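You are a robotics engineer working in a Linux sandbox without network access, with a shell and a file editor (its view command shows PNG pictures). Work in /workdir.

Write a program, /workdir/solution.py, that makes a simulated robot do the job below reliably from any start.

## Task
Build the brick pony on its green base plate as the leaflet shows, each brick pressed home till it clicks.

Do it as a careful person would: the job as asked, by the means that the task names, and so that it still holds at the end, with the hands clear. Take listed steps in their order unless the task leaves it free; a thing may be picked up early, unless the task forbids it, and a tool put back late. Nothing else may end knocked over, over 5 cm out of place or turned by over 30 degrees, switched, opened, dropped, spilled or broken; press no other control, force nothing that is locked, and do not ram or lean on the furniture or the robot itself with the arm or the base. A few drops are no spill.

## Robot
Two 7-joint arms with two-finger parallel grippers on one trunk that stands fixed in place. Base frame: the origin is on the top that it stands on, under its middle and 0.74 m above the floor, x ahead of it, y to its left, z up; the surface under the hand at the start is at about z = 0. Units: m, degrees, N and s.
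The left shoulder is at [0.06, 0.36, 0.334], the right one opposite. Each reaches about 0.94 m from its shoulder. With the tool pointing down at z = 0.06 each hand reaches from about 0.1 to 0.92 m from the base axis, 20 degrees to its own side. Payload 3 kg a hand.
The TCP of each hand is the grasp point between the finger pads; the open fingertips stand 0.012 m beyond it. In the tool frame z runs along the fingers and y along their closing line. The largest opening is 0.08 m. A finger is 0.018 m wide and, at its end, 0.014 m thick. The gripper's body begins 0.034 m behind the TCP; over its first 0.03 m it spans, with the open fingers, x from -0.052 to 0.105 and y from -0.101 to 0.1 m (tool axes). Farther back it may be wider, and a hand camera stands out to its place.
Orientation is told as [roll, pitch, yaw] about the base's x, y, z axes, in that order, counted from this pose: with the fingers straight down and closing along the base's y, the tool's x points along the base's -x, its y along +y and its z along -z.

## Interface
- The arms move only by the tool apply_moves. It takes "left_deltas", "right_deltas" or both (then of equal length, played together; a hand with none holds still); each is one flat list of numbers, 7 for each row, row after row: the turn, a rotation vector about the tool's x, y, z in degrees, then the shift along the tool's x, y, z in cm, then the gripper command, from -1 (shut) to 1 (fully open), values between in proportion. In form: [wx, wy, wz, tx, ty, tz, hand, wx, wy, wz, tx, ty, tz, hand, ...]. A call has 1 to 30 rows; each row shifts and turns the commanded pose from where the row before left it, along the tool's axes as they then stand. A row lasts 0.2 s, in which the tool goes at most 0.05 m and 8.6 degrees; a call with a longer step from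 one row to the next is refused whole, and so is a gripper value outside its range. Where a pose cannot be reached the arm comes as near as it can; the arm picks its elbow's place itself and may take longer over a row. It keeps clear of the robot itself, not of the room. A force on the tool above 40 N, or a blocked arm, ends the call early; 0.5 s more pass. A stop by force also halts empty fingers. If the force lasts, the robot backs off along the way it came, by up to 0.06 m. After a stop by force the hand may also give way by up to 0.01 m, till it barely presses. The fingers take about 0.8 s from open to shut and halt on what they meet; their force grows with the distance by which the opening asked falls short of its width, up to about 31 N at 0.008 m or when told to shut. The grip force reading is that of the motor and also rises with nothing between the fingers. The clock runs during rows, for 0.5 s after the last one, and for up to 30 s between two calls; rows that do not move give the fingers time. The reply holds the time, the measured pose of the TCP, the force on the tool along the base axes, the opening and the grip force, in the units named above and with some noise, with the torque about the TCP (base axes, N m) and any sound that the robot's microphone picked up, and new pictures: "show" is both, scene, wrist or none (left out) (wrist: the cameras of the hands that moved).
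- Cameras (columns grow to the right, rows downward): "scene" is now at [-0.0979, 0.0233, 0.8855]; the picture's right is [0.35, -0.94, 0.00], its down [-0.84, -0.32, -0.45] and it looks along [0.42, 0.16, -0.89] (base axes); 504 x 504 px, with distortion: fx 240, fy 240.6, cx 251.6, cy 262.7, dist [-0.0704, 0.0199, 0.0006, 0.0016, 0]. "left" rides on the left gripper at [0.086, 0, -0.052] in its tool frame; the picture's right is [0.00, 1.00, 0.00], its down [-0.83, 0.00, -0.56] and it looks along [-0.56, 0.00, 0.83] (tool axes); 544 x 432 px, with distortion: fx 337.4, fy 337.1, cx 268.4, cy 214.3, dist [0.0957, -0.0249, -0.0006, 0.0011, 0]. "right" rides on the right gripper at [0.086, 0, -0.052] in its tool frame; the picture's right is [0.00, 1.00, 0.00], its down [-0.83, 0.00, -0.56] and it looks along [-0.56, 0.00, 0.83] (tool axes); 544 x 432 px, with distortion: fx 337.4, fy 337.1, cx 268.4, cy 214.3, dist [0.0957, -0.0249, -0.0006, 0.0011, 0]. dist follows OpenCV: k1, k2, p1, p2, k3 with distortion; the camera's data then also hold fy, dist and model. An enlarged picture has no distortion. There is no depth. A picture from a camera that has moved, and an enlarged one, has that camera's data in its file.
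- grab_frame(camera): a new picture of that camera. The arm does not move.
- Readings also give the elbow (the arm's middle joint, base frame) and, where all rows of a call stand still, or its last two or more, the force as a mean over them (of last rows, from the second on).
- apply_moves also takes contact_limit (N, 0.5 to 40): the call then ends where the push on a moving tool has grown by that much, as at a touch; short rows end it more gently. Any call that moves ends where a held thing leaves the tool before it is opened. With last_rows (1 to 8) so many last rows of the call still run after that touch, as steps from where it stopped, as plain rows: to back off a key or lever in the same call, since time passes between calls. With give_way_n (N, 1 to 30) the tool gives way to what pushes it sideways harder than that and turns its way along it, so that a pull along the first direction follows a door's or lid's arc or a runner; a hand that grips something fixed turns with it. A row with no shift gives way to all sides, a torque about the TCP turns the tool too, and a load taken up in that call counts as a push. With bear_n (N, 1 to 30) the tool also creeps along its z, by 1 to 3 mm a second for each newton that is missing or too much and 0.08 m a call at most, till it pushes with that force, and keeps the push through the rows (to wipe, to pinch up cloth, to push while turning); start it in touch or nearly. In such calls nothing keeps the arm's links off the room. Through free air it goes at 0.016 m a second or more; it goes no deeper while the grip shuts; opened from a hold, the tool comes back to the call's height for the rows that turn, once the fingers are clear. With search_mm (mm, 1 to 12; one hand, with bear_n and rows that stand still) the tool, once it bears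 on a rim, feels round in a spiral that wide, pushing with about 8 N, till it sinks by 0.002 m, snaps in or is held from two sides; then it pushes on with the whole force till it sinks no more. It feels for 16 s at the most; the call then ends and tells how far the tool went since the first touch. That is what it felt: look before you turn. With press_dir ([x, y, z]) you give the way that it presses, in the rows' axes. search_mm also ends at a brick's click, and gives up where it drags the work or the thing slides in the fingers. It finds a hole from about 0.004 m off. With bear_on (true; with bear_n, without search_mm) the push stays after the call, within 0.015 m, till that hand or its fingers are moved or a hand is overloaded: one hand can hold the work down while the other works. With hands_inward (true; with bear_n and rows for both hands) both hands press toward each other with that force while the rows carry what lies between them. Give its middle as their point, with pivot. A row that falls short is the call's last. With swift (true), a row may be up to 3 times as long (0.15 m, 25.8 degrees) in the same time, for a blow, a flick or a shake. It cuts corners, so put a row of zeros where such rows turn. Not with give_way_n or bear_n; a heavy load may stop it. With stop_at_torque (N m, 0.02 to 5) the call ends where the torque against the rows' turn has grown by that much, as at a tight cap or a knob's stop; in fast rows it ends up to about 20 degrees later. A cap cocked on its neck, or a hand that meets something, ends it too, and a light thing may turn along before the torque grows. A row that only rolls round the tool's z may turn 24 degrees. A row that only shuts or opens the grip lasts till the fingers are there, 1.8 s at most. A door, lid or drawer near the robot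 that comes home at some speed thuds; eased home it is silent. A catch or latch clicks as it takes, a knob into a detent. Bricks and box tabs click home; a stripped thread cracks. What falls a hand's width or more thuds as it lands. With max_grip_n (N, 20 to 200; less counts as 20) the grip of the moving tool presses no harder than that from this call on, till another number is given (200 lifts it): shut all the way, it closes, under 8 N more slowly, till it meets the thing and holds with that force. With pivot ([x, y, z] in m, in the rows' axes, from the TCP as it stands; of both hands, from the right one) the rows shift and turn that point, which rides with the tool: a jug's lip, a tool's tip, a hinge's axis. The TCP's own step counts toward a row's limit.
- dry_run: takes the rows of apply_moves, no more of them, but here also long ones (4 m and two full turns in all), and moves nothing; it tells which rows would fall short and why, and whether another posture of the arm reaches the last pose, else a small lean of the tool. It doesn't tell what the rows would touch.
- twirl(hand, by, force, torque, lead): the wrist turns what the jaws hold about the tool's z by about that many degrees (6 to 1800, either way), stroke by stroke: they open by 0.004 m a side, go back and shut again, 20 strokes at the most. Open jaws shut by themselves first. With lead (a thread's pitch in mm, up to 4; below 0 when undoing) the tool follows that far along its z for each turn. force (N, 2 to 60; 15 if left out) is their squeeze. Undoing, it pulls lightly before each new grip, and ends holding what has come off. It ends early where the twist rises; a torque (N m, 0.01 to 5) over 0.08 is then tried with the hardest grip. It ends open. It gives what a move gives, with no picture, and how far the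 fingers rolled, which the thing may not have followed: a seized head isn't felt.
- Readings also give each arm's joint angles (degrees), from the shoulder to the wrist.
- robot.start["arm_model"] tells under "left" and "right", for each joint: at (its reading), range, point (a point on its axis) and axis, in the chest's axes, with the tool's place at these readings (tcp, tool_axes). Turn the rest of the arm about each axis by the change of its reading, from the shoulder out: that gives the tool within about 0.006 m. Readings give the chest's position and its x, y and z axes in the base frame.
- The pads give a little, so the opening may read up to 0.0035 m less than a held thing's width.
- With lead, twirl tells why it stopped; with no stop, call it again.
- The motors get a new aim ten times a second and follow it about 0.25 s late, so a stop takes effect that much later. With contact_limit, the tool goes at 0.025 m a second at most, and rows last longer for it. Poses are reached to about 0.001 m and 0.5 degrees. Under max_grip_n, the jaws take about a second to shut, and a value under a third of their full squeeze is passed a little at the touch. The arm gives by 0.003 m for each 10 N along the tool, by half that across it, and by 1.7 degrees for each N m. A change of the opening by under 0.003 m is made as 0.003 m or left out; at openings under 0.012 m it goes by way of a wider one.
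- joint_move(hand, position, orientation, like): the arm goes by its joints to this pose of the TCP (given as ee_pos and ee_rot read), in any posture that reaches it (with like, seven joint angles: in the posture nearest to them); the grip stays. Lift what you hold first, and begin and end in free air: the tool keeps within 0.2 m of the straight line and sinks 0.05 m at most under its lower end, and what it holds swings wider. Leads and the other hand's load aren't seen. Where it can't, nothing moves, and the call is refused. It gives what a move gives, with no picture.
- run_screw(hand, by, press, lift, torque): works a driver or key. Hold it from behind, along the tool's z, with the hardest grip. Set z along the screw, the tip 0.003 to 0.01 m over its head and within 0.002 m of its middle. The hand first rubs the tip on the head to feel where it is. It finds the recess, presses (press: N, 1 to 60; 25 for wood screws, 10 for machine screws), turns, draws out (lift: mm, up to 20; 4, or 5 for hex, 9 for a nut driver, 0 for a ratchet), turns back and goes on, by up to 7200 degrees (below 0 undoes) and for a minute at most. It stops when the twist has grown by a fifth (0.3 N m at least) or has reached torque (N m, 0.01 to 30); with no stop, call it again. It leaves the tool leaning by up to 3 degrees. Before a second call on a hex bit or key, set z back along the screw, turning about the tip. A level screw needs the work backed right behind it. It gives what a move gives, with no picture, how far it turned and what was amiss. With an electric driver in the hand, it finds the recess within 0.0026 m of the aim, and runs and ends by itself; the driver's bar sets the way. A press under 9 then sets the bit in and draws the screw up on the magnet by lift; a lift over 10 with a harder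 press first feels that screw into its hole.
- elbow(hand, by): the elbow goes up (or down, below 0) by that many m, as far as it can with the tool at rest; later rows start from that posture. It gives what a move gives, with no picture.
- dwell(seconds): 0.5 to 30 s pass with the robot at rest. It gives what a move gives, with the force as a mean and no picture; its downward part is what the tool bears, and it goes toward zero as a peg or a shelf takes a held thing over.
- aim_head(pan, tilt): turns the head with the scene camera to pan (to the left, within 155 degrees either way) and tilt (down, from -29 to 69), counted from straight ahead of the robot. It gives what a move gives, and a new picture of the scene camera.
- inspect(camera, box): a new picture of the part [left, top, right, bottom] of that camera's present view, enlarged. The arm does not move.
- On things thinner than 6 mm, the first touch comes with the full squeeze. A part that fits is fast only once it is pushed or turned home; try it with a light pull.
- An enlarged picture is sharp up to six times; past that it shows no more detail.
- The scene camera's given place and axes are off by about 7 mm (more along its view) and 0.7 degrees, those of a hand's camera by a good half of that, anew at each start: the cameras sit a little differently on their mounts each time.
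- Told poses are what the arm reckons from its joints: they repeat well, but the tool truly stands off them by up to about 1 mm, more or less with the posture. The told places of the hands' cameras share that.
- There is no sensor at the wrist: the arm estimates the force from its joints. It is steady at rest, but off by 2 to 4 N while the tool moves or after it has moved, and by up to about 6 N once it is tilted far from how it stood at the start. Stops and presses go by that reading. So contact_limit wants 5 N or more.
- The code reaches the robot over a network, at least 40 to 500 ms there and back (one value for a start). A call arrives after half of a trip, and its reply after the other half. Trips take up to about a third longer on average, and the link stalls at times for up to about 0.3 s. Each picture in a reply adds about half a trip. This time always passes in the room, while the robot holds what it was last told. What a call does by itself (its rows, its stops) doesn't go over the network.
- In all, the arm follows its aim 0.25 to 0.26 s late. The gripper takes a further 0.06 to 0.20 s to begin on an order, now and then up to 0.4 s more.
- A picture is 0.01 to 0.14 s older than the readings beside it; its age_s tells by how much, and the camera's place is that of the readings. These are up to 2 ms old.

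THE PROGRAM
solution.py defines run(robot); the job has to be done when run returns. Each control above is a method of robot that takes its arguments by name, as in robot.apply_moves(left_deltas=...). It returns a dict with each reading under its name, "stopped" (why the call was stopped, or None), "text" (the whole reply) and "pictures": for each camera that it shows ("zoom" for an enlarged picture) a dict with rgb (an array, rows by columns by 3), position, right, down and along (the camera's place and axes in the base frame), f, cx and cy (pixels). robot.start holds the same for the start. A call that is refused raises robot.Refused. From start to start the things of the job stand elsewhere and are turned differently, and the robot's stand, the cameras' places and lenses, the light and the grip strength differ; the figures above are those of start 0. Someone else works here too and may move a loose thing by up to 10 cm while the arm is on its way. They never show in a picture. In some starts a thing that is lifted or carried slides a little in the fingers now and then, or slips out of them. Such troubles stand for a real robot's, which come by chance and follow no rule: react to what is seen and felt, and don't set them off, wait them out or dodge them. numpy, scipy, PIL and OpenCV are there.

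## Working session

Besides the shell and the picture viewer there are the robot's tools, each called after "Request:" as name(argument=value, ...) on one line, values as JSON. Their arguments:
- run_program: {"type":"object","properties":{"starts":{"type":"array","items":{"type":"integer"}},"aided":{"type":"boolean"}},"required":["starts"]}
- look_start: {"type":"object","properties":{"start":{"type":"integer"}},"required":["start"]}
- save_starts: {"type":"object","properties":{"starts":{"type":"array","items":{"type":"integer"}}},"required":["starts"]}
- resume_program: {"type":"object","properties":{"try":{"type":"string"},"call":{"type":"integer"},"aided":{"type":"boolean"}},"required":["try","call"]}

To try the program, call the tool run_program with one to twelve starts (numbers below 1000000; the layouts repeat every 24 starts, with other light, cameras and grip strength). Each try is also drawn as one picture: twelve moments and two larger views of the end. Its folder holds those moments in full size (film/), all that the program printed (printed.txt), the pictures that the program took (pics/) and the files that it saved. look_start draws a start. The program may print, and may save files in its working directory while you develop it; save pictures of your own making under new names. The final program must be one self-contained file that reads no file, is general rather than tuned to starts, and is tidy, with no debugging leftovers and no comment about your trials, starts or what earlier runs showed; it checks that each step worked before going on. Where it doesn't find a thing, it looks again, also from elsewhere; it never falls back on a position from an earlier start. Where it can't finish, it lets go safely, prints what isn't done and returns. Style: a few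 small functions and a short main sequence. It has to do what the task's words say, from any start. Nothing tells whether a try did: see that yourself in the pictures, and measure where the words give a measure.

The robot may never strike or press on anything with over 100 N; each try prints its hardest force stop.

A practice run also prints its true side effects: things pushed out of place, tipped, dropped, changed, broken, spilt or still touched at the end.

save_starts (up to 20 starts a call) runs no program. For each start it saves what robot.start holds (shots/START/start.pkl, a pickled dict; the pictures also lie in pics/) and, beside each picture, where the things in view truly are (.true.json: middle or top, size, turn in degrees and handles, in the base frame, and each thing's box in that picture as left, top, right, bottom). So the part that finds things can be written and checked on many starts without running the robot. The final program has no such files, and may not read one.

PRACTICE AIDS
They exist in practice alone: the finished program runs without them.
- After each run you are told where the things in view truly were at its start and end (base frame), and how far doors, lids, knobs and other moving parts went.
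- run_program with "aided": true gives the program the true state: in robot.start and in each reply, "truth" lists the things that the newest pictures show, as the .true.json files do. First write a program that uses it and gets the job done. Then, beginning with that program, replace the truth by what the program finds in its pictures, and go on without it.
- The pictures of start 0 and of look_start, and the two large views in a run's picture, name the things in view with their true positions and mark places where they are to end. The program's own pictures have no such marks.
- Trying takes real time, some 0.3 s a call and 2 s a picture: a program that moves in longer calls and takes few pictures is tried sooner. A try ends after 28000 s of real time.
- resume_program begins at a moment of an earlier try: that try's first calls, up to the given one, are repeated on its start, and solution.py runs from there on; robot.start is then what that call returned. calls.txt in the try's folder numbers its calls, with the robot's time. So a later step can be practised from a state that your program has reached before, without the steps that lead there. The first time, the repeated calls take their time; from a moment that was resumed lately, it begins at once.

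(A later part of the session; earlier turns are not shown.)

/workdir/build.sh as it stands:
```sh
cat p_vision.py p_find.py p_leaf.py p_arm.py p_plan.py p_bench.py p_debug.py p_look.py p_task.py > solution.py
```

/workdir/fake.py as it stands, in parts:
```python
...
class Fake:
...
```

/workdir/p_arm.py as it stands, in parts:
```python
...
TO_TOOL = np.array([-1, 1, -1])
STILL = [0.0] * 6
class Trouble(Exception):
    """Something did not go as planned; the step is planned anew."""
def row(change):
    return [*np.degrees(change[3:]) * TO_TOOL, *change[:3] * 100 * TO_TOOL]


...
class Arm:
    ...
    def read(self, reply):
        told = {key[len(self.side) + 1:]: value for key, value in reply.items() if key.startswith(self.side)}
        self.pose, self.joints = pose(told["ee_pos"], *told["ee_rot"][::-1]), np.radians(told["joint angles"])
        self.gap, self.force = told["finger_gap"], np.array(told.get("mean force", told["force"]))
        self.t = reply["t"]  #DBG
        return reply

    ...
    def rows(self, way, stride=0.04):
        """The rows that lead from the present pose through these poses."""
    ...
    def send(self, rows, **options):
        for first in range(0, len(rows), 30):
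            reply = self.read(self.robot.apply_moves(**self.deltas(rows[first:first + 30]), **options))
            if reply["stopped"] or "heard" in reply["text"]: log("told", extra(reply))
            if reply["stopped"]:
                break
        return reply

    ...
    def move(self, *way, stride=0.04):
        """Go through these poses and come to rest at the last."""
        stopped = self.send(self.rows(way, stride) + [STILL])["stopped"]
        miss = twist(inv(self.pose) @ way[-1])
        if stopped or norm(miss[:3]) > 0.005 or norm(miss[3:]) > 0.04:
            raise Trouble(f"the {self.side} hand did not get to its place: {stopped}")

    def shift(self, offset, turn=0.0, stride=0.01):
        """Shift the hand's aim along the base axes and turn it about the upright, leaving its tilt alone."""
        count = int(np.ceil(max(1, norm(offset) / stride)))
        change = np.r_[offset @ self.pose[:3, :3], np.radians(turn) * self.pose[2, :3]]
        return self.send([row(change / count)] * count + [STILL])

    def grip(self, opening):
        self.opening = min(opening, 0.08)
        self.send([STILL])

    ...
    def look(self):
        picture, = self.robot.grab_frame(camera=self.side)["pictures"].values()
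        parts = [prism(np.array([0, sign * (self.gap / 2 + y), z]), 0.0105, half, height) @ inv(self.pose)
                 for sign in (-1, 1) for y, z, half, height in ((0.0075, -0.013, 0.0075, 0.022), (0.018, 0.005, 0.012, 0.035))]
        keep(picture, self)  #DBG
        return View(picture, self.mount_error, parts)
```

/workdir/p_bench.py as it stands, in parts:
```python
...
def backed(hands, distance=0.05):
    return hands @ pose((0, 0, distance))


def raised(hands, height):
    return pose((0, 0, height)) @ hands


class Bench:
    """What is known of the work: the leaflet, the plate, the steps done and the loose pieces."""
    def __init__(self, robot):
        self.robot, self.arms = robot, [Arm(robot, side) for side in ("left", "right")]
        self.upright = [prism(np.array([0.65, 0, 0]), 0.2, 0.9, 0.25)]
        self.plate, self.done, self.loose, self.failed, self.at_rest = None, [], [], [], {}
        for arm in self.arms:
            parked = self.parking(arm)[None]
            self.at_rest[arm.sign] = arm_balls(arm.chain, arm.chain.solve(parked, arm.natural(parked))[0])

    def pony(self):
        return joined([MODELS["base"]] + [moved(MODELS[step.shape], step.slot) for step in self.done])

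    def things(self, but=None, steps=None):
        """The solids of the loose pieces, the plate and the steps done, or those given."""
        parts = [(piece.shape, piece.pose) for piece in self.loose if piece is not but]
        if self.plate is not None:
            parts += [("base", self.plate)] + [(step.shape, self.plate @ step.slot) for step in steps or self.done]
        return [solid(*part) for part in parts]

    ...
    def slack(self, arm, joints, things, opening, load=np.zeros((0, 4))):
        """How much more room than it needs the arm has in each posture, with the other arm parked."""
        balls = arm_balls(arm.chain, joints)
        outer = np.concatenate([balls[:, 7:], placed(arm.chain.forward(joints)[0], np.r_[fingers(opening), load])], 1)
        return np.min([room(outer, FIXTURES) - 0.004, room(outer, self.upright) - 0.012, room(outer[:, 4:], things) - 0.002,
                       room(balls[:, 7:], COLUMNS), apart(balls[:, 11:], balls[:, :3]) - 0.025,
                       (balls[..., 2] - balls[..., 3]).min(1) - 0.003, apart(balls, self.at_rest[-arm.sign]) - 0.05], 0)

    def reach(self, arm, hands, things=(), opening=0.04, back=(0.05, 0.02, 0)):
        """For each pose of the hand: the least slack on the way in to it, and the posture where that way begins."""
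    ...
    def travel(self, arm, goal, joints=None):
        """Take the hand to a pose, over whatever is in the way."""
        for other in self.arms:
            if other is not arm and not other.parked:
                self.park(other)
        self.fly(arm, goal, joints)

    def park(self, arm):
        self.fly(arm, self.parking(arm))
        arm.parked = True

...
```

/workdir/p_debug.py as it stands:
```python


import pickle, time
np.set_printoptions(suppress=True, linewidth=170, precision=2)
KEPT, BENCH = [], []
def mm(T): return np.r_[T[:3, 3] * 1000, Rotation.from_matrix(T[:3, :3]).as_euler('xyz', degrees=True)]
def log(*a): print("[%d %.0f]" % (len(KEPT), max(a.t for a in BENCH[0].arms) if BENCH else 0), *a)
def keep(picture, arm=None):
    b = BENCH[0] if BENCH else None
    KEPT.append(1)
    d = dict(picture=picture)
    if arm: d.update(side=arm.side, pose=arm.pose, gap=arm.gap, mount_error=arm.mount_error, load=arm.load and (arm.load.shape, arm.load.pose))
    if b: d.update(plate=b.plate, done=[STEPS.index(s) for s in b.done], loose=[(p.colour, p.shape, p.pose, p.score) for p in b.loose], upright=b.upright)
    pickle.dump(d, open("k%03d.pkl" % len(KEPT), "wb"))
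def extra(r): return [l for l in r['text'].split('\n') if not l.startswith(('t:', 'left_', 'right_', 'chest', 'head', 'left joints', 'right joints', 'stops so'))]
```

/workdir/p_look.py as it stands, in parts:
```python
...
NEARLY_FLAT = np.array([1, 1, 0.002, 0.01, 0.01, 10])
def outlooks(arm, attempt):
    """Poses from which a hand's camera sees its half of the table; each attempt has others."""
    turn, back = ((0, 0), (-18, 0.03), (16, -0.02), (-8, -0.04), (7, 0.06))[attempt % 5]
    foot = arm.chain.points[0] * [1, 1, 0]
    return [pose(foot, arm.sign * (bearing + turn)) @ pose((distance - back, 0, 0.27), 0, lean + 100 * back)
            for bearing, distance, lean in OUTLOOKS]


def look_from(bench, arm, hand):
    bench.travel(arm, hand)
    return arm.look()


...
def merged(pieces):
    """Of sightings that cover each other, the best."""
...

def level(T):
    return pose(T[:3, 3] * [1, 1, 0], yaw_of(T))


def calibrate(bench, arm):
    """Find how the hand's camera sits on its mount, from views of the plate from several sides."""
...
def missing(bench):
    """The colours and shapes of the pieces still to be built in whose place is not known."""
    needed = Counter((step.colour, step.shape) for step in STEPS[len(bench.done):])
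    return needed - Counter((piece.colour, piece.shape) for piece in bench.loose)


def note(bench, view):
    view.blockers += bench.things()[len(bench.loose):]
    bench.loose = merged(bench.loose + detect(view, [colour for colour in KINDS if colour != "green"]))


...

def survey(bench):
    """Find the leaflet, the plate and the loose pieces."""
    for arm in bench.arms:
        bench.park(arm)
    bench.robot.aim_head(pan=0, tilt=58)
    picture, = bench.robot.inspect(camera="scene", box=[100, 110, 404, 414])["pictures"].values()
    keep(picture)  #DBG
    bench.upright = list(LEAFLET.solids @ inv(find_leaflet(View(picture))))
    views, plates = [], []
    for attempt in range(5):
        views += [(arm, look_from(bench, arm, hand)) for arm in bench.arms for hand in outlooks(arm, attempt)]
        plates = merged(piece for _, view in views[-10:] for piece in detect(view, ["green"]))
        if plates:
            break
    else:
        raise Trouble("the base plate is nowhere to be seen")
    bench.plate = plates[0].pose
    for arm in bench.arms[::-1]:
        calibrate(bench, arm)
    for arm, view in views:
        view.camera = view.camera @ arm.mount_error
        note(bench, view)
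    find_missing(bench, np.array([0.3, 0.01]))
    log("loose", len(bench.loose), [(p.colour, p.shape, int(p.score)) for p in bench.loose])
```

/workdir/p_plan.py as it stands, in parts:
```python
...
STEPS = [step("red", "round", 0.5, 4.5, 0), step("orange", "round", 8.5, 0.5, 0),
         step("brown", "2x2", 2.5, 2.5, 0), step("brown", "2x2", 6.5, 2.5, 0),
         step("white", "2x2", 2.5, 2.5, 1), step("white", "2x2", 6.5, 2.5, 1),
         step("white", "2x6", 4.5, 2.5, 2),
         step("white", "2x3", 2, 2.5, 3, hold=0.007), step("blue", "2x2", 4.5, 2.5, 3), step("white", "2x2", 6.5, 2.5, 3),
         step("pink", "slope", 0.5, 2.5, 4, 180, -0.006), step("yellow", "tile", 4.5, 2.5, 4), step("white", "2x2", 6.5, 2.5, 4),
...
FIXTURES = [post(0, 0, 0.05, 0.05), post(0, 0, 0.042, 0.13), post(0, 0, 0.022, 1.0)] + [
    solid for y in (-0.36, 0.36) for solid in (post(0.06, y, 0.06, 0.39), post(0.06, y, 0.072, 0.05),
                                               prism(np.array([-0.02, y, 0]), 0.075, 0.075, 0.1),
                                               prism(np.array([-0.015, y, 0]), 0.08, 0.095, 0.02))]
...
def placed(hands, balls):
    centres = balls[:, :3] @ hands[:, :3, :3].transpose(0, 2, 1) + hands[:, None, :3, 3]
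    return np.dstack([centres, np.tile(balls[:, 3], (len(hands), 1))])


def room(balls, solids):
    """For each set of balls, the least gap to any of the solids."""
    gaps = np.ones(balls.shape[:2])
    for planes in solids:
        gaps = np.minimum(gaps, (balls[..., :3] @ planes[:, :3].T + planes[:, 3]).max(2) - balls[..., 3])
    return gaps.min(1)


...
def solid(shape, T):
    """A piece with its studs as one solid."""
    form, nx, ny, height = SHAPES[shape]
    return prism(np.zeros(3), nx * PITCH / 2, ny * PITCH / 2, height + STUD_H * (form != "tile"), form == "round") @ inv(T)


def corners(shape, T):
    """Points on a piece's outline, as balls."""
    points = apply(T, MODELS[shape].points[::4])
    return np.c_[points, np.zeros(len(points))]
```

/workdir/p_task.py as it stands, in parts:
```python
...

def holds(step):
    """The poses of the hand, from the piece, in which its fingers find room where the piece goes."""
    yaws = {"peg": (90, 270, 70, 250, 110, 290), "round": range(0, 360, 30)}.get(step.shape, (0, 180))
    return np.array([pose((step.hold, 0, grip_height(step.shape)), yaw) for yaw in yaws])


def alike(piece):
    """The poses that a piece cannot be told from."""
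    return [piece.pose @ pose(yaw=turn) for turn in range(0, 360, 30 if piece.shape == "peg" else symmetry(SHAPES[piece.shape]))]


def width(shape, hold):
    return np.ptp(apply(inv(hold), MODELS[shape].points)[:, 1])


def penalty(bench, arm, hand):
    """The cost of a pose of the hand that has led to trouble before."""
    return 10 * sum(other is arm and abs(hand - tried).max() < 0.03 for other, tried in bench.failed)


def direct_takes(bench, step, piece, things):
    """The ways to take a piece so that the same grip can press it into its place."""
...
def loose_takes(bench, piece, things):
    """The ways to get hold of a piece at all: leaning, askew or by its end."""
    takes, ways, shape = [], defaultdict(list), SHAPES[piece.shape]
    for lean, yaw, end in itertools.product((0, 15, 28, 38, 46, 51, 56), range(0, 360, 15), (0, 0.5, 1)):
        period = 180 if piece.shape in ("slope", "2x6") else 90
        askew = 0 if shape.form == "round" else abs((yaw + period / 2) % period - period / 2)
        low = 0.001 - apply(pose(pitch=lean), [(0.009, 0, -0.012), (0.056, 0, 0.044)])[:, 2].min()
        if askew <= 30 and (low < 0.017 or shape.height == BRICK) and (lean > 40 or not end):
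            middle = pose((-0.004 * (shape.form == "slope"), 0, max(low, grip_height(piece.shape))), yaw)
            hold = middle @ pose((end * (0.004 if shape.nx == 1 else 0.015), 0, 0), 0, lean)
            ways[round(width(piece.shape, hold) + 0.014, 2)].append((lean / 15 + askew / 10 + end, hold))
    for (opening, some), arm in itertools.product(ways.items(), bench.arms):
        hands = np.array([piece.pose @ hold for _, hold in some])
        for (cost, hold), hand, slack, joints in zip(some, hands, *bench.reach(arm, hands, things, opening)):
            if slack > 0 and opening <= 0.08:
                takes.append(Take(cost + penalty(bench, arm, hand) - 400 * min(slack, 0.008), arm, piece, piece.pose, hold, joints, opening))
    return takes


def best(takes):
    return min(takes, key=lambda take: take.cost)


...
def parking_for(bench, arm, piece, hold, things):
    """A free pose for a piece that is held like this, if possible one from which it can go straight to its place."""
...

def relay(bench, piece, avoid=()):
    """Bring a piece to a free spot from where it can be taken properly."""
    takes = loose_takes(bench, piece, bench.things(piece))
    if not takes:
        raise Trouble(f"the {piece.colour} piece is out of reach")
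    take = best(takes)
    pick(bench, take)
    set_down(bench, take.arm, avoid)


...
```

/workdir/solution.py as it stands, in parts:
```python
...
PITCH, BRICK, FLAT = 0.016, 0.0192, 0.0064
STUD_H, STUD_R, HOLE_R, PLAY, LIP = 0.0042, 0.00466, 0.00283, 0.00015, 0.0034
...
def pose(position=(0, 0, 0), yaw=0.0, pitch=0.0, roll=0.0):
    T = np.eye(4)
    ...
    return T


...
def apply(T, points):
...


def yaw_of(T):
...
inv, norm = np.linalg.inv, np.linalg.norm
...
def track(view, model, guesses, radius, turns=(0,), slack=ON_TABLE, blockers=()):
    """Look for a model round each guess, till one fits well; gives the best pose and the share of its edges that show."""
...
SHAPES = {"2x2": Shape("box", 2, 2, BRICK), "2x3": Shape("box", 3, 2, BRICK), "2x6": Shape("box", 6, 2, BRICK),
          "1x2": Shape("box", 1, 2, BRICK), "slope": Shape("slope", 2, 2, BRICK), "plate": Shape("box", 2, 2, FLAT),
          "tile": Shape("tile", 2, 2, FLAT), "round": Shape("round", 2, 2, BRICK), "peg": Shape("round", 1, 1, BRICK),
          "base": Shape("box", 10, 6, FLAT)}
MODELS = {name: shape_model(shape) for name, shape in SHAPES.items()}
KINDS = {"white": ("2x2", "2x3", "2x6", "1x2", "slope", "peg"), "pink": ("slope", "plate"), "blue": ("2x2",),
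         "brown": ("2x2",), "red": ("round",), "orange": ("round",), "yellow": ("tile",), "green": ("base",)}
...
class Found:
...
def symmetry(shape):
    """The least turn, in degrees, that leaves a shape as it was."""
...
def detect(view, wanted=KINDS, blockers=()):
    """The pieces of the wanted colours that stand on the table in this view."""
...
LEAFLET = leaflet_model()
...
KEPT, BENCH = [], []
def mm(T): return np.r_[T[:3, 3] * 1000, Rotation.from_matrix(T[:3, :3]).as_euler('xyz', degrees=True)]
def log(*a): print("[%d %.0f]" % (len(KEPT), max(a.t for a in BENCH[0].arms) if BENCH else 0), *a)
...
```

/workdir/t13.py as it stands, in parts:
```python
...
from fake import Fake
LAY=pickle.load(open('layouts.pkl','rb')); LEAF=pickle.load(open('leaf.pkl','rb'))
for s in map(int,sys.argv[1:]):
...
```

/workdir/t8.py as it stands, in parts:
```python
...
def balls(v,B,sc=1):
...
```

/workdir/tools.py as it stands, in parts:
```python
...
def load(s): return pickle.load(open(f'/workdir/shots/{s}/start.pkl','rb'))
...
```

```bash
cd /workdir && export OMP_NUM_THREADS=1
python - <<'E'
s=open('p_plan.py').read()
s=s.replace('''    """Points on a piece's outline, as balls."""
    points = apply(T, MODELS[shape].points[::4])
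''','''    """Points on a piece's outline and its middle, as balls."""
    points = apply(T, np.r_[MODELS[shape].points[::4], [[0, 0, SHAPES[shape].height / 2]]])
''')
open('p_plan.py','w').write(s)

s=open('p_arm.py').read()
s=s.replace('''    def shift(self, offset, turn=0.0, stride=0.01):
        """Shift the hand's aim along the base axes and turn it about the upright, leaving its tilt alone."""
        count = int(np.ceil(max(1, norm(offset) / stride)))
        change = np.r_[offset @ self.pose[:3, :3], np.radians(turn) * self.pose[2, :3]]
        return self.send([row(change / count)] * count + [STILL])
''','''    def shift(self, offset, turn=0.0):
        """Shift the hand's aim along the base axes and turn it about the upright, leaving its tilt alone."""
        return self.send([row(np.r_[offset @ self.pose[:3, :3], np.radians(turn) * self.pose[2, :3]]), STILL])
''')
open('p_arm.py','w').write(s)

s=open('p_bench.py').read()
s=s.replace("self.plate, self.done, self.loose, self.failed, self.at_rest = None, [], [], [], {}",
"self.plate, self.plate_known = None, False\n        self.done, self.loose, self.failed, self.at_rest = [], [], [], {}")
open('p_bench.py','w').write(s)

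s=open('p_look.py').read()
old=s[s.index("def note(bench"):s.index("def survey(")]
new='''def note_plate(bench, view):
    """Take the plate's pose from a view, if it shows; of its two ways round, the one that the pony has."""
    for found in merged(detect(view, ["green"]))[:1]:
        ways = alike(found)
        if bench.plate is not None:
            ways.sort(key=lambda T: abs(yaw_of(inv(bench.plate) @ T)))
        same, flipped = (track(view, bench.pony(), [T], 0.003) for T in ways)
        T, shown = flipped if flipped[1] > same[1] + 0.04 else same
        log("plate seen", T is not None and mm(T), same[1], flipped[1])
        if shown > 0.55:
            bench.plate, bench.plate_known = T, True


def note(bench, view):
    if not bench.plate_known:
        note_plate(bench, view)
    view.blockers += bench.things()[len(bench.loose):]
    bench.loose = merged(bench.loose + detect(view, [colour for colour in KINDS if colour != "green"]))


def find_missing(bench, near):
    """Look over the table, beginning near that point, till the places of the plate and all pieces are known."""
    for attempt in range(1, 5):
        views = [(arm, hand) for arm in bench.arms for hand in outlooks(arm, attempt)]
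        for arm, hand in sorted(views, key=lambda view: (view[0].parked, norm(view[1][:2, 3] - near[:2]))):
            if bench.plate_known and not missing(bench):
                return
            log("missing", dict(missing(bench)), bench.plate_known)
            note(bench, look_from(bench, arm, hand))


'''
s=s.replace(old,new)
old=s[s.index("    views, plates = [], []"):s.index("    for arm in bench.arms[::-1]:")]
new='''    views = []
    for attempt in range(5):
        for arm in bench.arms:
            for hand in outlooks(arm, attempt):
                views.append((arm, look_from(bench, arm, hand)))
                if not bench.plate_known:
                    note_plate(bench, views[-1][1])
        if bench.plate_known:
            break
    else:
        raise Trouble("the base plate is nowhere to be seen")
'''
s=s.replace(old,new)
s=s.replace('''def level(T):''','''def alike(piece):
    """The poses that a piece cannot be told from."""
    return [piece.pose @ pose(yaw=turn) for turn in range(0, 360, 30 if piece.shape == "peg" else symmetry(SHAPES[piece.shape]))]


def level(T):''')
open('p_look.py','w').write(s)

s=open('p_task.py').read()
old=s[s.index("def alike(piece)"):s.index("def width(")]
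s=s.replace(old,'')
s=s.replace('''def holds(step):''','''def lowest(lean):
    """How far a leaning hand reaches below its grasp point."""
    return -apply(pose(pitch=lean), [(0.009, 0, -0.012), (0.056, 0, 0.044)])[:, 2].min()


def holds(step):''')
s=s.replace("low = 0.001 - apply(pose(pitch=lean), [(0.009, 0, -0.012), (0.056, 0, 0.044)])[:, 2].min()","low = lowest(lean) + 0.001")
old=s[s.index("def relay("):]
new='''def relay(bench, pieces, avoid=()):
    """Bring one of these pieces to a free spot from where it can be taken properly, or first a neighbour in the way."""
    near = sorted(bench.loose, key=lambda other: norm((other.pose - pieces[0].pose)[:3, 3]))
    for group in (pieces, near[1:2], near[2:3]):
        takes = [take for piece in group for take in loose_takes(bench, piece, bench.things(piece))]
        if takes:
            pick(bench, best(takes))
            return set_down(bench, best(takes).arm, avoid)
    raise Trouble(f"the {pieces[0].colour} piece is out of reach")


# ---------------------------------------------------------------- making room

def workable(bench, plate):
    """For each arm and each step still to do, whether that arm can press the piece home with the plate there."""
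    puts = [plate @ step.slot @ holds(step) for step in STEPS[len(bench.done):]]
    firsts = np.cumsum([0] + [len(each) for each in puts[:-1]])
    return np.array([np.maximum.reduceat(bench.reach(arm, np.concatenate(puts), back=(0.035, 0))[0], firsts) > 0.005
                     for arm in bench.arms])


def pushes(bench, shift, things):
    """The ways in which a hand can press on the bare plate and slide it by that much, as (cost, arm, pose, posture)."""
    ways = list(itertools.product((0, 15, 28, 38, 46), range(0, 360, 20), (0, -0.03, 0.03)))
    hands = np.array([bench.plate @ pose((x, 0, FLAT + STUD_H + lowest(lean) + 0.002), yaw, lean) for lean, yaw, x in ways])
    for arm in bench.arms:
        slack, joints = bench.reach(arm, hands, things)
        for part in (0.2, 0.4, 0.6, 0.8, 1):
            good = slack > 0.003
            if good.any():
                there, posture = bench.reach(arm, pose(part * shift) @ hands[good], things)
                slack[good] = np.where(abs(posture - joints[good])[:, 6] < 2, np.minimum(slack[good], there), -1)
        for (lean, _, x), hand, posture, gap in zip(ways, hands, joints, slack):
            if gap > 0.003:
                yield lean / 15 + 30 * abs(x) + penalty(bench, arm, hand) - 200 * min(gap, 0.015), arm, hand, posture


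def slide_plate(bench, arm, hand, joints, shift):
    log("slide", arm.side, mm(hand), shift)
    bench.failed.append((arm, hand))
    arm.opening = 0.04
    bench.travel(arm, backed(hand), joints)
    arm.move(hand, stride=0.012)
    down = {"bear_n": 10, "press_dir": (-hand[2, :3] * TO_TOOL).tolist()}
    arm.send([STILL] * 5, **down)
    start, bench.plate_known = arm.pose, False
    log("bearing", mm(start), arm.force)
    arm.send(arm.rows([pose(shift) @ start], 0.01), **down)
    log("slid", mm(arm.pose), arm.force)
    bench.plate = pose((arm.pose - start)[:3, 3] * [1, 1, 0]) @ bench.plate
    arm.shift(np.array([0, 0, 0.02]))
    note_plate(bench, look_from(bench, arm, backed(raised(arm.pose, 0.03), 0.1)))
    find_missing(bench, bench.plate[:3, 3])
    for each in sorted(bench.arms, key=lambda each: each.parked):
        calibrate(bench, each)


def place_plate(bench):
    """If the plate lies where some piece cannot be pressed home, clear a lane and slide it out. True once it lies well."""
    if workable(bench, bench.plate).any(0).all():
        return True
    lanes = []
    for x, y in itertools.product(np.arange(0.2, 0.43, 0.03), np.arange(-0.24, 0.25, 0.03)):
        shift = np.r_[x, y, 0] - bench.plate[:3, 3]
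        path = np.array([pose(part * shift) @ bench.plate for part in np.linspace(0, 1, 16)])
        gaps = room(placed(path, corners("base", np.eye(4))), FIXTURES + bench.upright)
        if gaps.min() > min(0.01, gaps[0] - 0.002):
            lane = [solid("base", T) for T in path[1:]]
            blocking = [piece for piece in bench.loose if room(corners(piece.shape, piece.pose)[None], lane)[0] < 0.012]
            lanes.append((len(blocking) + 10 * norm(shift), shift, lane, blocking))
    for _, shift, lane, blocking in sorted(lanes, key=lambda each: each[0]):
        if workable(bench, pose(shift) @ bench.plate).all():
            ways = list(pushes(bench, shift, [solid(piece.shape, piece.pose) for piece in bench.loose if piece not in blocking]))
            if ways and blocking:
                log("lane", shift, [(p.colour, p.shape) for p in blocking])
                return relay(bench, blocking, lane)
            if ways:
                return slide_plate(bench, *min(ways, key=lambda way: way[0])[1:], shift)
    raise Trouble("the plate cannot be brought within reach")


def clear_round_plate(bench):
    """Move a piece that the growing pony would shut in. True once there is none."""
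    for piece in bench.loose:
        before = max((i for i, step in enumerate(STEPS) if (step.colour, step.shape) == (piece.colour, piece.shape)), default=0)
        if before and norm((piece.pose - bench.plate)[:3, 3]) < 0.2:
            later = bench.things(piece, STEPS[:before])
            if not direct_takes(bench, STEPS[before], piece, later) and not loose_takes(bench, piece, later):
                if loose_takes(bench, piece, bench.things(piece)):
                    return relay(bench, [piece])
    return True


# ---------------------------------------------------------------- building

IN_HAND = np.array([0.004, 0.001, 0.0003, 0.01, 0.01, 0.03])
# Where to aim, in turn, round the measured seat (hand axes): the picture is least sure along its line of sight.
AIMS = 0.0007 * np.array([(0, 0, 0), (0, 0, 0), (1, 0, 0), (-1, 0, 0), (0, 1, 0), (0, -1, 0), (2, 0, 0), (-2, 0, 0)])


def sight(bench, arm, radius):
    """Measure the held piece and the pony in one picture; gives the poses of the piece in the hand and of the plate."""
    view, model, expected = arm.look(), MODELS[arm.load.shape], arm.pose @ arm.load.pose
    piece, grip_shown = track(view, model, [expected], 0.003, (0,) if arm.load.shape == "peg" else range(-4, 5, 2), IN_HAND)
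    if grip_shown < 0.5:
        log("held", grip_shown)
        raise Trouble("the piece has slid in the fingers")
    plate, shown = track(view, bench.pony(), [bench.plate], radius, (-1, 0, 1), NEARLY_FLAT, model.solids @ inv(piece))
    log("held", mm(inv(arm.pose) @ piece @ inv(expected) @ arm.pose), "%.2f" % grip_shown, "plate", plate is not None and mm(inv(bench.plate) @ plate), "%.2f" % shown)
    if shown < 0.55:
        bench.plate_known = False
        raise Trouble("the pony is not where it was")
    bench.plate = level(plate)
    return inv(arm.pose) @ piece, plate


def line_up(arm, held, goal):
    """Bring the held piece as near to a pose as the arm's finest steps allow; gives what remains."""
    for tries_left in (3, 2, 1, 0):
        miss, turn = (goal - arm.pose @ held)[:3, 3], yaw_of(inv(arm.pose @ held) @ goal)
        if not tries_left or abs(miss).max() < 0.0006 and abs(turn) < 0.35:
            log("  miss", 3 - tries_left, miss * 1000, "%.2f" % turn, mm(inv(goal) @ arm.pose @ held)[3:5])
            return miss
        arm.shift(miss.round(3), round(2 * turn) / 2)


def press(arm, held, seat):
    """Set the held piece on its studs and push, harder as long as it sinks; tells whether it clicked."""
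    rest = line_up(arm, held, raised(seat, STUD_H + 0.002))
    for push in [np.r_[(2 * rest[:2]).round(3), -0.004]] + [np.array([0, 0, -0.002])] * 7:
        reply = arm.shift(push)
        height = (inv(seat) @ arm.pose @ held)[2, 3]
        log("  push", mm(inv(seat) @ arm.pose @ held), arm.force)
        if "click" in reply["text"]:
            return True
        if reply["stopped"] or height > 0.0032 and arm.force[2] > 11:
            break
    return False


def mount(bench, arm, step):
    aside = pose(0.0015 * np.sign(step.slot - (bench.done or [step])[-1].slot)[:3, 3] * [1, 1, 0])
    bench.travel(arm, raised(bench.plate @ step.slot, 0.032) @ inv(arm.load.pose))
    held, plate = sight(bench, arm, 0.005)
    arm.move(raised(plate @ aside @ step.slot, STUD_H + 0.003) @ inv(held), stride=0.008)
    for aim in AIMS:
        held, plate = sight(bench, arm, 0.002)
        clicked = press(arm, held, pose(arm.pose[:3, :3] @ aim) @ plate @ step.slot)
        arm.shift(np.array([0, 0, max(0, arm.force[2] - 3) * 0.0003 + 0.003 * (not clicked)]))
        if clicked:
            break
    else:
        raise Trouble("the piece did not click")
    held, plate = sight(bench, arm, 0.003)
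    log("seen", mm(inv(held) * 0 + held @ inv(plate @ step.slot) @ arm.pose)[:3], mm(inv(plate @ step.slot) @ arm.pose @ held), arm.force)
    arm.load = None
    bench.done.append(step)
    arm.grip(arm.gap + 0.01)
    arm.move(raised(arm.pose, 0.04), stride=0.02)


def build(bench, step):
    """Fetch a step's piece and press it home, or bring it nearer if that needs another grip. True once it is on."""
    log("=== step", len(bench.done), step.colour, step.shape)
    pieces = [piece for piece in bench.loose if (piece.colour, piece.shape) == (step.colour, step.shape)]
    if not pieces:
        raise Trouble(f"no {step.colour} {step.shape} is to be seen")
    pieces = [piece for piece in pieces if piece.score > 0.4 * max(other.score for other in pieces)]
    takes = [take for piece in pieces for take in direct_takes(bench, step, piece, bench.things(piece))]
    if not takes:
        return relay(bench, pieces)
    take = best(takes)
    pick(bench, take)
    mount(bench, take.arm, step)
    return True


def recover(bench):
    arm = min(bench.arms, key=lambda arm: arm.parked)
    near = arm.pose[:3, 3]
    if arm.gap < 0.008:
        arm.load = None
    if not arm.load:
        arm.grip(arm.gap + 0.012)
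    arm.move(backed(arm.pose, 0.04), stride=0.02)
    if arm.load:
        set_down(bench, arm)
    find_missing(bench, near)


def persist(bench, job, *arguments):
    """Go on with a job till it is done, recovering from what goes wrong on the way."""
    troubled = 0
    for _ in range(14):
        try:
            if troubled % 2:
                troubled += 1
                recover(bench)
            if job(bench, *arguments):
                return
        except Trouble as trouble:
            log("TROUBLE", trouble)
            troubled += 1
            if troubled > 6: raise  #DBG
    raise Trouble("gave up")


def run(robot):
    bench = Bench(robot)
    BENCH.append(bench)  #DBG
    try:
        survey(bench)
        persist(bench, place_plate)
        persist(bench, clear_round_plate)
        for step in STEPS:
            persist(bench, build, step)
    except Trouble as trouble:
        print("Not done:", trouble)
    for arm in bench.arms:
        if not arm.parked:
            bench.park(arm)
    print("done", len(bench.done), "." * 1200)  #DBG
'''
s=s.replace(old,new)
s=s.replace("mm(inv(held) * 0 + held @ inv(plate @ step.slot) @ arm.pose)[:3]","1000 * (arm.pose @ held - plate @ step.slot)[:3, 3] @ arm.pose[:3, :3]")
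s=s.replace('''            pick(bench, best(takes))
            return set_down(bench, best(takes).arm, avoid)''','''            take = best(takes)
            pick(bench, take)
            return set_down(bench, take.arm, avoid)''')
open('p_task.py','w').write(s)
E
sh build.sh; cat > t14.py <<'E'
import solution as S, time, pickle, numpy as np, sys
from fake import Fake
LAY=pickle.load(open('layouts.pkl','rb')); LEAF=pickle.load(open('leaf.pkl','rb'))
S.log=lambda *a:None
def pick(b,take):
    take.arm.load=S.Found(take.piece.colour,take.piece.shape,S.inv(take.hold),50); b.loose.remove(take.piece); n[0]+=1
def set_down(b,arm,avoid=()):
    p=arm.load; T,j=S.parking_for(b,arm,p,S.inv(p.pose),b.things(steps=S.STEPS)+list(avoid)); b.loose.append(S.replace(p,pose=T)); arm.load=None; n[1]+=1
def slide(b,arm,hand,j,shift): b.plate=S.pose(shift)@b.plate; msg.append('slide %s %s lean %.0f after %d'%(arm.side,shift.round(2),S.mm(hand)[4],n[1]))
def mount(b,arm,step): b.done.append(step); arm.load=None
S.pick,S.set_down,S.slide_plate,S.mount=pick,set_down,slide,mount
def rec(b): raise S.Trouble('rec')
S.recover=rec
for s in map(int,sys.argv[1:]):
    b=S.Bench(Fake(S,s)); t=time.time(); n=[0,0]; msg=[]
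    b.upright=list(S.LEAFLET.solids@S.inv(LEAF[s]))
    L=LAY[s]; pl=[p for p in L if p[1]=='base']; b.plate=pl[0][2] if pl else S.pose((.072,.21,0),8)
    b.loose=S.merged([S.Found(*p,50) for p in L if p[1]!='base'])
    try:
        while not S.place_plate(b): assert n[0]<30
        k=n[1]
        while not S.clear_round_plate(b): assert n[0]<30
        msg.append('cleared %d'%(n[1]-k))
        for st in S.STEPS:
            if not [p for p in b.loose if (p.colour,p.shape)==(st.colour,st.shape)]: b.done.append(st); continue
            k=0
            while not S.build(b,st):
                k+=1
                if k>4: raise S.Trouble('loop %s %s'%(st.colour,st.shape))
    except S.Trouble as e: msg.append('TROUBLE %s at %d'%(e,len(b.done)))
    print(s,'relays',n[1],msg,'%.0fs'%(time.time()-t),flush=True)
E
(python t14.py $(seq 0 11) > /tmp/a.txt 2>&1 &  python t14.py $(seq 12 23) > /tmp/b.txt 2>&1; wait); cat /tmp/a.txt /tmp/b.txt
```

```text
0 relays 7 ['slide left [ 0.16 -0.18  0.  ] lean 46 after 3', 'cleared 0'] 48s
1 relays 6 ['cleared 0', 'TROUBLE there is no room to set a piece down at 15'] 16s
2 relays 4 ['cleared 0'] 12s
3 relays 6 ['cleared 0'] 16s
4 relays 7 ['cleared 0', 'TROUBLE there is no room to set a piece down at 12'] 17s
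5 relays 6 ['cleared 0'] 14s
6 relays 11 ['cleared 0'] 25s
7 relays 3 ['slide left [0.02 0.17 0.  ] lean -0 after 1', 'cleared 0', 'TROUBLE there is no room to set a piece down at 8'] 26s
8 relays 9 ['cleared 0'] 22s
9 relays 4 ['cleared 0'] 11s
10 relays 2 ['cleared 0', 'TROUBLE there is no room to set a piece down at 12'] 8s
11 relays 6 ['slide right [ 0.04 -0.16 -0.  ] lean 0 after 0', 'cleared 0'] 22s
12 relays 9 ['slide right [ 0.13 -0.14  0.  ] lean 38 after 3', 'cleared 0'] 47s
13 relays 6 ['cleared 0'] 13s
14 relays 4 ['cleared 0'] 11s
15 relays 8 ['slide left [ 0.14  0.11 -0.  ] lean -0 after 3', 'cleared 0'] 56s
16 relays 6 ['cleared 0'] 15s
17 relays 0 ['TROUBLE there is no room to set a piece down at 0'] 3s
18 relays 6 ['cleared 0'] 14s
19 relays 6 ['cleared 0'] 17s
20 relays 7 ['cleared 0'] 18s
21 relays 2 ['slide right [ 0.05  0.01 -0.  ] lean -0 after 0', 'cleared 0', 'TROUBLE there is no room to set a piece down at 8'] 13s
22 relays 1 ['cleared 0'] 6s
23 relays 6 ['cleared 0'] 16s
```

```bash
cd /workdir && export OMP_NUM_THREADS=1 && sed -i 's/(balls\[..., 2\] - balls\[..., 3\]).min(1) - 0.003, apart/np.sign((balls[..., 2] - balls[..., 3]).min(1) - 0.002), apart/' p_bench.py && sh build.sh && (python t14.py 1 4 7 > /tmp/a.txt 2>&1 &  python t14.py 10 17 21 > /tmp/b.txt 2>&1; wait); cat /tmp/a.txt /tmp/b.txt
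```

```text
1 relays 7 ['cleared 0'] 18s
4 relays 9 ['cleared 0'] 20s
7 relays 8 ['slide left [0.02 0.17 0.  ] lean -0 after 1', 'cleared 0'] 34s
10 relays 5 ['cleared 0'] 13s
17 relays 8 ['cleared 1'] 18s
21 relays 8 ['slide right [ 0.05  0.01 -0.  ] lean -0 after 0', 'cleared 0'] 25s
```

Request:
run_program(starts=[22,12,17])

```text
start 22: the program ran to its end; ended at 718 s after 473 calls; force stops 4, the hardest at 166 N; side effects: pony is still touched; picture: runs/018_start22/film.png
truly, at the start (base frame, m): green base plate middle [0.403, 0.004, 0.005], turned 43.0 degrees; orange round brick middle [0.198, -0.002, 0.012], turned 92.0 degrees; red round brick middle [0.574, 0.247, 0.012], turned -17.0 degrees; brown two-by-two brick middle [0.405, 0.472, 0.012], turned -92.0 degrees; brown two-by-two brick middle [0.526, 0.387, 0.012], turned -57.0 degrees; white two-by-two brick middle [0.405, -0.207, 0.012], turned -97.0 degrees; white two-by-two brick middle [0.448, -0.125, 0.012], turned 41.0 degrees; white two-by-six brick middle [0.265, -0.036, 0.012], turned 71.0 degrees; white two-by-three brick middle [0.461, 0.159, 0.012], turned -92.0 degrees; blue two-by-two brick middle [0.281, -0.213, 0.012], turned 66.0 degrees; white two-by-two brick middle [0.324, 0.165, 0.012], turned -140.0 degrees; pink two-by-two sloped brick middle [0.167, -0.077, 0.012], turned -95.0 degrees; yellow two-by-two building tile middle [0.211, 0.171, 0.003], turned -93.0 degrees; white two-by-two brick middle [0.197, 0.354, 0.012], turned 154.0 degrees; white two-by-three brick middle [0.474, 0.253, 0.012], turned -54.0 degrees; pink two-by-two sloped brick middle [0.134, 0.174, 0.012], turned -70.0 degrees
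truly, at the end (base frame, m): green base plate middle [0.152, 0.714, 0.251], turned -105.0 degrees; orange round brick middle [0.105, 0.661, 0.268], turned -15.0 degrees; red round brick middle [0.2, 0.768, 0.26], turned 165.0 degrees; brown two-by-two brick middle [0.144, 0.683, 0.265], turned 75.0 degrees; brown two-by-two brick middle [0.161, 0.745, 0.262], turned 75.0 degrees; white two-by-two brick middle [0.146, 0.686, 0.323], turned 165.0 degrees; white two-by-two brick middle [0.161, 0.746, 0.282], turned -105.0 degrees; white two-by-six brick middle [0.154, 0.716, 0.302], turned -105.0 degrees; white two-by-three brick middle [0.165, 0.755, 0.32], turned 75.0 degrees; blue two-by-two brick middle [0.154, 0.716, 0.321], turned -105.0 degrees; white two-by-two brick middle [0.145, 0.684, 0.284], turned 75.0 degrees; pink two-by-two sloped brick middle [0.152, 0.704, 0.38], turned 75.0 degrees; yellow two-by-two building tile middle [0.155, 0.717, 0.332], turned 75.0 degrees; white two-by-two brick middle [0.147, 0.687, 0.342], turned 75.0 degrees; white two-by-three brick middle [0.145, 0.68, 0.362], turned 75.0 degrees; pink two-by-two sloped brick middle [0.172, 0.779, 0.338], turned 75.0 degrees
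e from after the stop); the commanded pose is now the measured one
[88 701] set down [240.   -40.     0.     0.     0.   -65.85]
[88 704] told ['heard: pop', 'stopped in row 8 (left hand): the force on the tool passed its limit at 166 N (the readings are from after the stop); the commanded pose is now the measured one']
[88 704] TROUBLE the left hand did not get to its place: stopped in row 8 (left hand): the force on the tool passed its limit at 166 N (the readings are from after the stop); the commanded pose is now the measured one
[88 705] told ['heard: pop']
[88 705] set down [240.   -40.     0.     0.     0.   -65.85]
[88 708] told ['heard: click, pop, pop', 'stopped in row 8 (left hand): the force on the tool passed its limit at 44 N (the readings are from after the stop); the commanded pose is now the measured one']
[88 708] TROUBLE the left hand did not get to its place: stopped in row 8 (left hand): the force on the tool passed its limit at 44 N (the readings are from after the stop); the commanded pose is now the measured one
Not done: the left hand did not get to its place: stopped in row 8 (left hand): the force on the tool passed its limit at 44 N (the readings are from after the stop); the commanded pose is now the measured one
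[88 715] told ['heard: pop']
done 15 ................................................................................................................................................................................................................................................................................................................................................................................................................................................................................................................................................................................................................................................................................................................................................................................................................................................................................................................................................................................................................................................................................................................................................................................................................................................

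start 12: the program crashed; ended at 1 s after 1 calls; force stops 0; side effects: none; picture: runs/018_start12/film.png
truly, at the start (base frame, m): green base plate middle [0.214, 0.325, 0.005], turned -100.0 degrees; orange round brick middle [0.168, 0.11, 0.012], turned -65.0 degrees; red round brick middle [0.366, 0.166, 0.012], turned -22.0 degrees; brown two-by-two brick middle [0.312, 0.346, 0.012], turned 21.0 degrees; brown two-by-two brick middle [0.329, 0.405, 0.012], turned 95.0 degrees; white two-by-two brick middle [0.332, -0.17, 0.012], turned 56.0 degrees; white two-by-two brick middle [0.171, -0.018, 0.012], turned 10.0 degrees; white two-by-six brick middle [0.095, -0.184, 0.012], turned 84.0 degrees; white two-by-three brick middle [0.43, 0.338, 0.012], turned -62.0 degrees; blue two-by-two brick middle [0.276, 0.202, 0.012], turned -72.0 degrees; pink two-by-two sloped brick middle [0.479, 0.44, 0.012], turned 122.0 degrees; yellow two-by-two building tile middle [0.112, -0.06, 0.003], turned -40.0 degrees; white two-by-two brick middle [0.349, 0.483, 0.012], turned -45.0 degrees; white two-by-three brick middle [0.356, 0.583, 0.012], turned -142.0 degrees; pink two-by-two sloped brick middle [0.286, 0.566, 0.012], turned 166.0 degrees; white one-by-two brick middle [0.269, 0.615, 0.012], turned -177.0 degrees
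truly, at the end (base frame, m): green base plate middle [0.214, 0.325, 0.005], turned -100.0 degrees; orange round brick middle [0.168, 0.11, 0.012], turned -65.0 degrees; red round brick middle [0.366, 0.166, 0.012], turned -22.0 degrees; brown two-by-two brick middle [0.312, 0.346, 0.012], turned 21.0 degrees; brown two-by-two brick middle [0.329, 0.405, 0.012], turned 95.0 degrees; white two-by-two brick middle [0.332, -0.17, 0.012], turned 56.0 degrees; white two-by-two brick middle [0.171, -0.018, 0.012], turned 10.0 degrees; white two-by-six brick middle [0.095, -0.184, 0.012], turned 84.0 degrees; white two-by-three brick middle [0.43, 0.338, 0.012], turned -62.0 degrees; blue two-by-two brick middle [0.276, 0.202, 0.012], turned -72.0 degrees; pink two-by-two sloped brick middle [0.479, 0.44, 0.012], turned 122.0 degrees; yellow two-by-two building tile middle [0.112, -0.06, 0.003], turned -40.0 degrees; white two-by-two brick middle [0.349, 0.483, 0.012], turned -45.0 degrees; white two-by-three brick middle [0.356, 0.583, 0.012], turned -142.0 degrees; pink two-by-two sloped brick middle [0.286, 0.566, 0.012], turned 166.0 degrees; white one-by-two brick middle [0.269, 0.615, 0.012], turned -177.0 degrees
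Traceback (most recent call last):
  File "solution.py", line 1210, in run
    survey(bench)
    ~~~~~~^^^^^^^
  File "solution.py", line 834, in survey
    bench.park(arm)
    ~~~~~~~~~~^^^^^
  File "solution.py", line 685, in park
    self.fly(arm, self.parking(arm))
    ~~~~~~~~^^^^^^^^^^^^^^^^^^^^^^^^
  File "solution.py", line 699, in fly
    if not arm.can_follow(way):
           ~~~~~~~~~~~~~~^^^^^
  File "solution.py", line 479, in can_follow
    text = self.robot.dry_run(**self.deltas(rows))["text"]
           ~~~~~~~~~~~~~~~~~~^^^^^^^^^^^^^^^^^^^^^
Refused: 1.0025 is not a number from -1 to 1

start 17: the program crashed; ended at 225 s after 94 calls; force stops 0; side effects: none; picture: runs/018_start17/film.png
truly, at the start (base frame, m): green base plate middle [0.285, -0.188, 0.005], turned 83.0 degrees; orange round brick middle [0.29, 0.198, 0.012], turned 151.0 degrees; red round brick middle [0.33, 0.004, 0.012], turned -155.0 degrees; brown two-by-two brick middle [0.223, 0.07, 0.012], turned 36.0 degrees; brown two-by-two brick middle [0.367, 0.17, 0.012], turned -104.0 degrees; white two-by-two brick middle [0.364, -0.416, 0.012], turned 4.0 degrees; white two-by-two brick middle [0.168, -0.297, 0.012], turned -15.0 degrees; white two-by-three brick middle [0.303, 0.066, 0.012], turned -99.0 degrees; white two-by-two brick middle [0.161, -0.066, 0.012], turned -103.0 degrees; pink two-by-two sloped brick middle [0.436, 0.298, 0.012], turned 32.0 degrees; yellow two-by-two building tile middle [0.465, -0.112, 0.003], turned 129.0 degrees; white two-by-two brick middle [0.318, 0.387, 0.012], turned 164.0 degrees; white two-by-three brick middle [0.419, -0.031, 0.012], turned -96.0 degrees; pink two-by-two sloped brick middle [0.153,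 0.118, 0.012], turned -163.0 degrees; white one-by-two brick middle [0.14, -0.195, 0.012], turned 119.0 degrees; white two-by-two sloped brick middle [0.334, -0.355, 0.012], turned 158.0 degrees
truly, at the end (base frame, m): green base plate middle [0.285, -0.188, 0.005], turned 83.0 degrees; orange round brick middle [0.29, 0.198, 0.012], turned 151.0 degrees; red round brick middle [0.33, 0.004, 0.012], turned -155.0 degrees; brown two-by-two brick middle [0.223, 0.07, 0.012], turned 36.0 degrees; brown two-by-two brick middle [0.367, 0.17, 0.012], turned -104.0 degrees; white two-by-two brick middle [0.364, -0.416, 0.012], turned 4.0 degrees; white two-by-two brick middle [0.42, 0.079, 0.012], turned -4.0 degrees; white two-by-three brick middle [0.303, 0.066, 0.012], turned -99.0 degrees; blue two-by-two brick middle [0.161, -0.42, 0.012], turned -37.0 degrees; white two-by-two brick middle [0.161, -0.066, 0.012], turned -103.0 degrees; pink two-by-two sloped brick middle [0.436, 0.298, 0.012], turned 32.0 degrees; yellow two-by-two building tile middle [0.465, -0.112, 0.003], turned 129.0 degrees; white two-by-two brick middle [0.318, 0.387, 0.012], turned 164.0 degrees; white two-by-three brick middle [0.419, -0.031, 0.012], turned -96.0 degrees; pink two-by-two sloped brick middle [0.153, 0.118, 0.012], turned -163.0 degrees; white one-by-two brick middle [0.14, -0.195, 0.012], turned 119.0 degrees
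nd): the arm was blocked; the commanded pose is now the measured one
[19 219] told ['the right wrist leant on something, up to 41 N', 'hardest press of base, trunk or arm so far: 41 N', 'stopped in row 2 (right hand): the arm was blocked (hand on something outside); the commanded pose is now the measured one']
[19 219] TROUBLE the right hand did not get to its place: stopped in row 2 (right hand): the arm was blocked (hand on something outside); the commanded pose is now the measured one
[19 221] told ['the right wrist leant on something, up to 27 N', 'hardest press of base, trunk or arm so far: 41 N', 'stopped in row 2 (right hand): the arm was blocked (hand on something outside); the commanded pose is now the measured one']
[19 221] TROUBLE the right hand did not get to its place: stopped in row 2 (right hand): the arm was blocked (hand on something outside); the commanded pose is now the measured one
[19 223] told ['the right wrist leant on something, up to 20 N', 'hardest press of base, trunk or arm so far: 41 N', 'stopped in row 2 (right hand): the arm was blocked; the commanded pose is now the measured one']
[19 223] TROUBLE the right hand did not get to its place: stopped in row 2 (right hand): the arm was blocked; the commanded pose is now the measured one
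Not done: the right hand did not get to its place: stopped in row 2 (right hand): the arm was blocked; the commanded pose is now the measured one
[19 225] told ['the right wrist leant on something, up to 32 N', 'hardest press of base, trunk or arm so far: 41 N', 'stopped in row 7 (right hand): the arm was blocked (hand on something outside); the commanded pose is now the measured one']
Traceback (most recent call last):
  File "solution.py", line 1219, in run
    bench.park(arm)
    ~~~~~~~~~~^^^^^
  File "solution.py", line 685, in park
    self.fly(arm, self.parking(arm))
    ~~~~~~~~^^^^^^^^^^^^^^^^^^^^^^^^
  File "solution.py", line 705, in fly
    arm.move(*way)
    ~~~~~~~~^^^^^^
  File "solution.py", line 488, in move
    raise Trouble(f"the {self.side} hand did not get to its place: {stopped}")
<run_path>.Trouble: the right hand did not get to its place: stopped in row 7 (right hand): the arm was blocked (hand on something outside); the commanded pose is now the measured one
```

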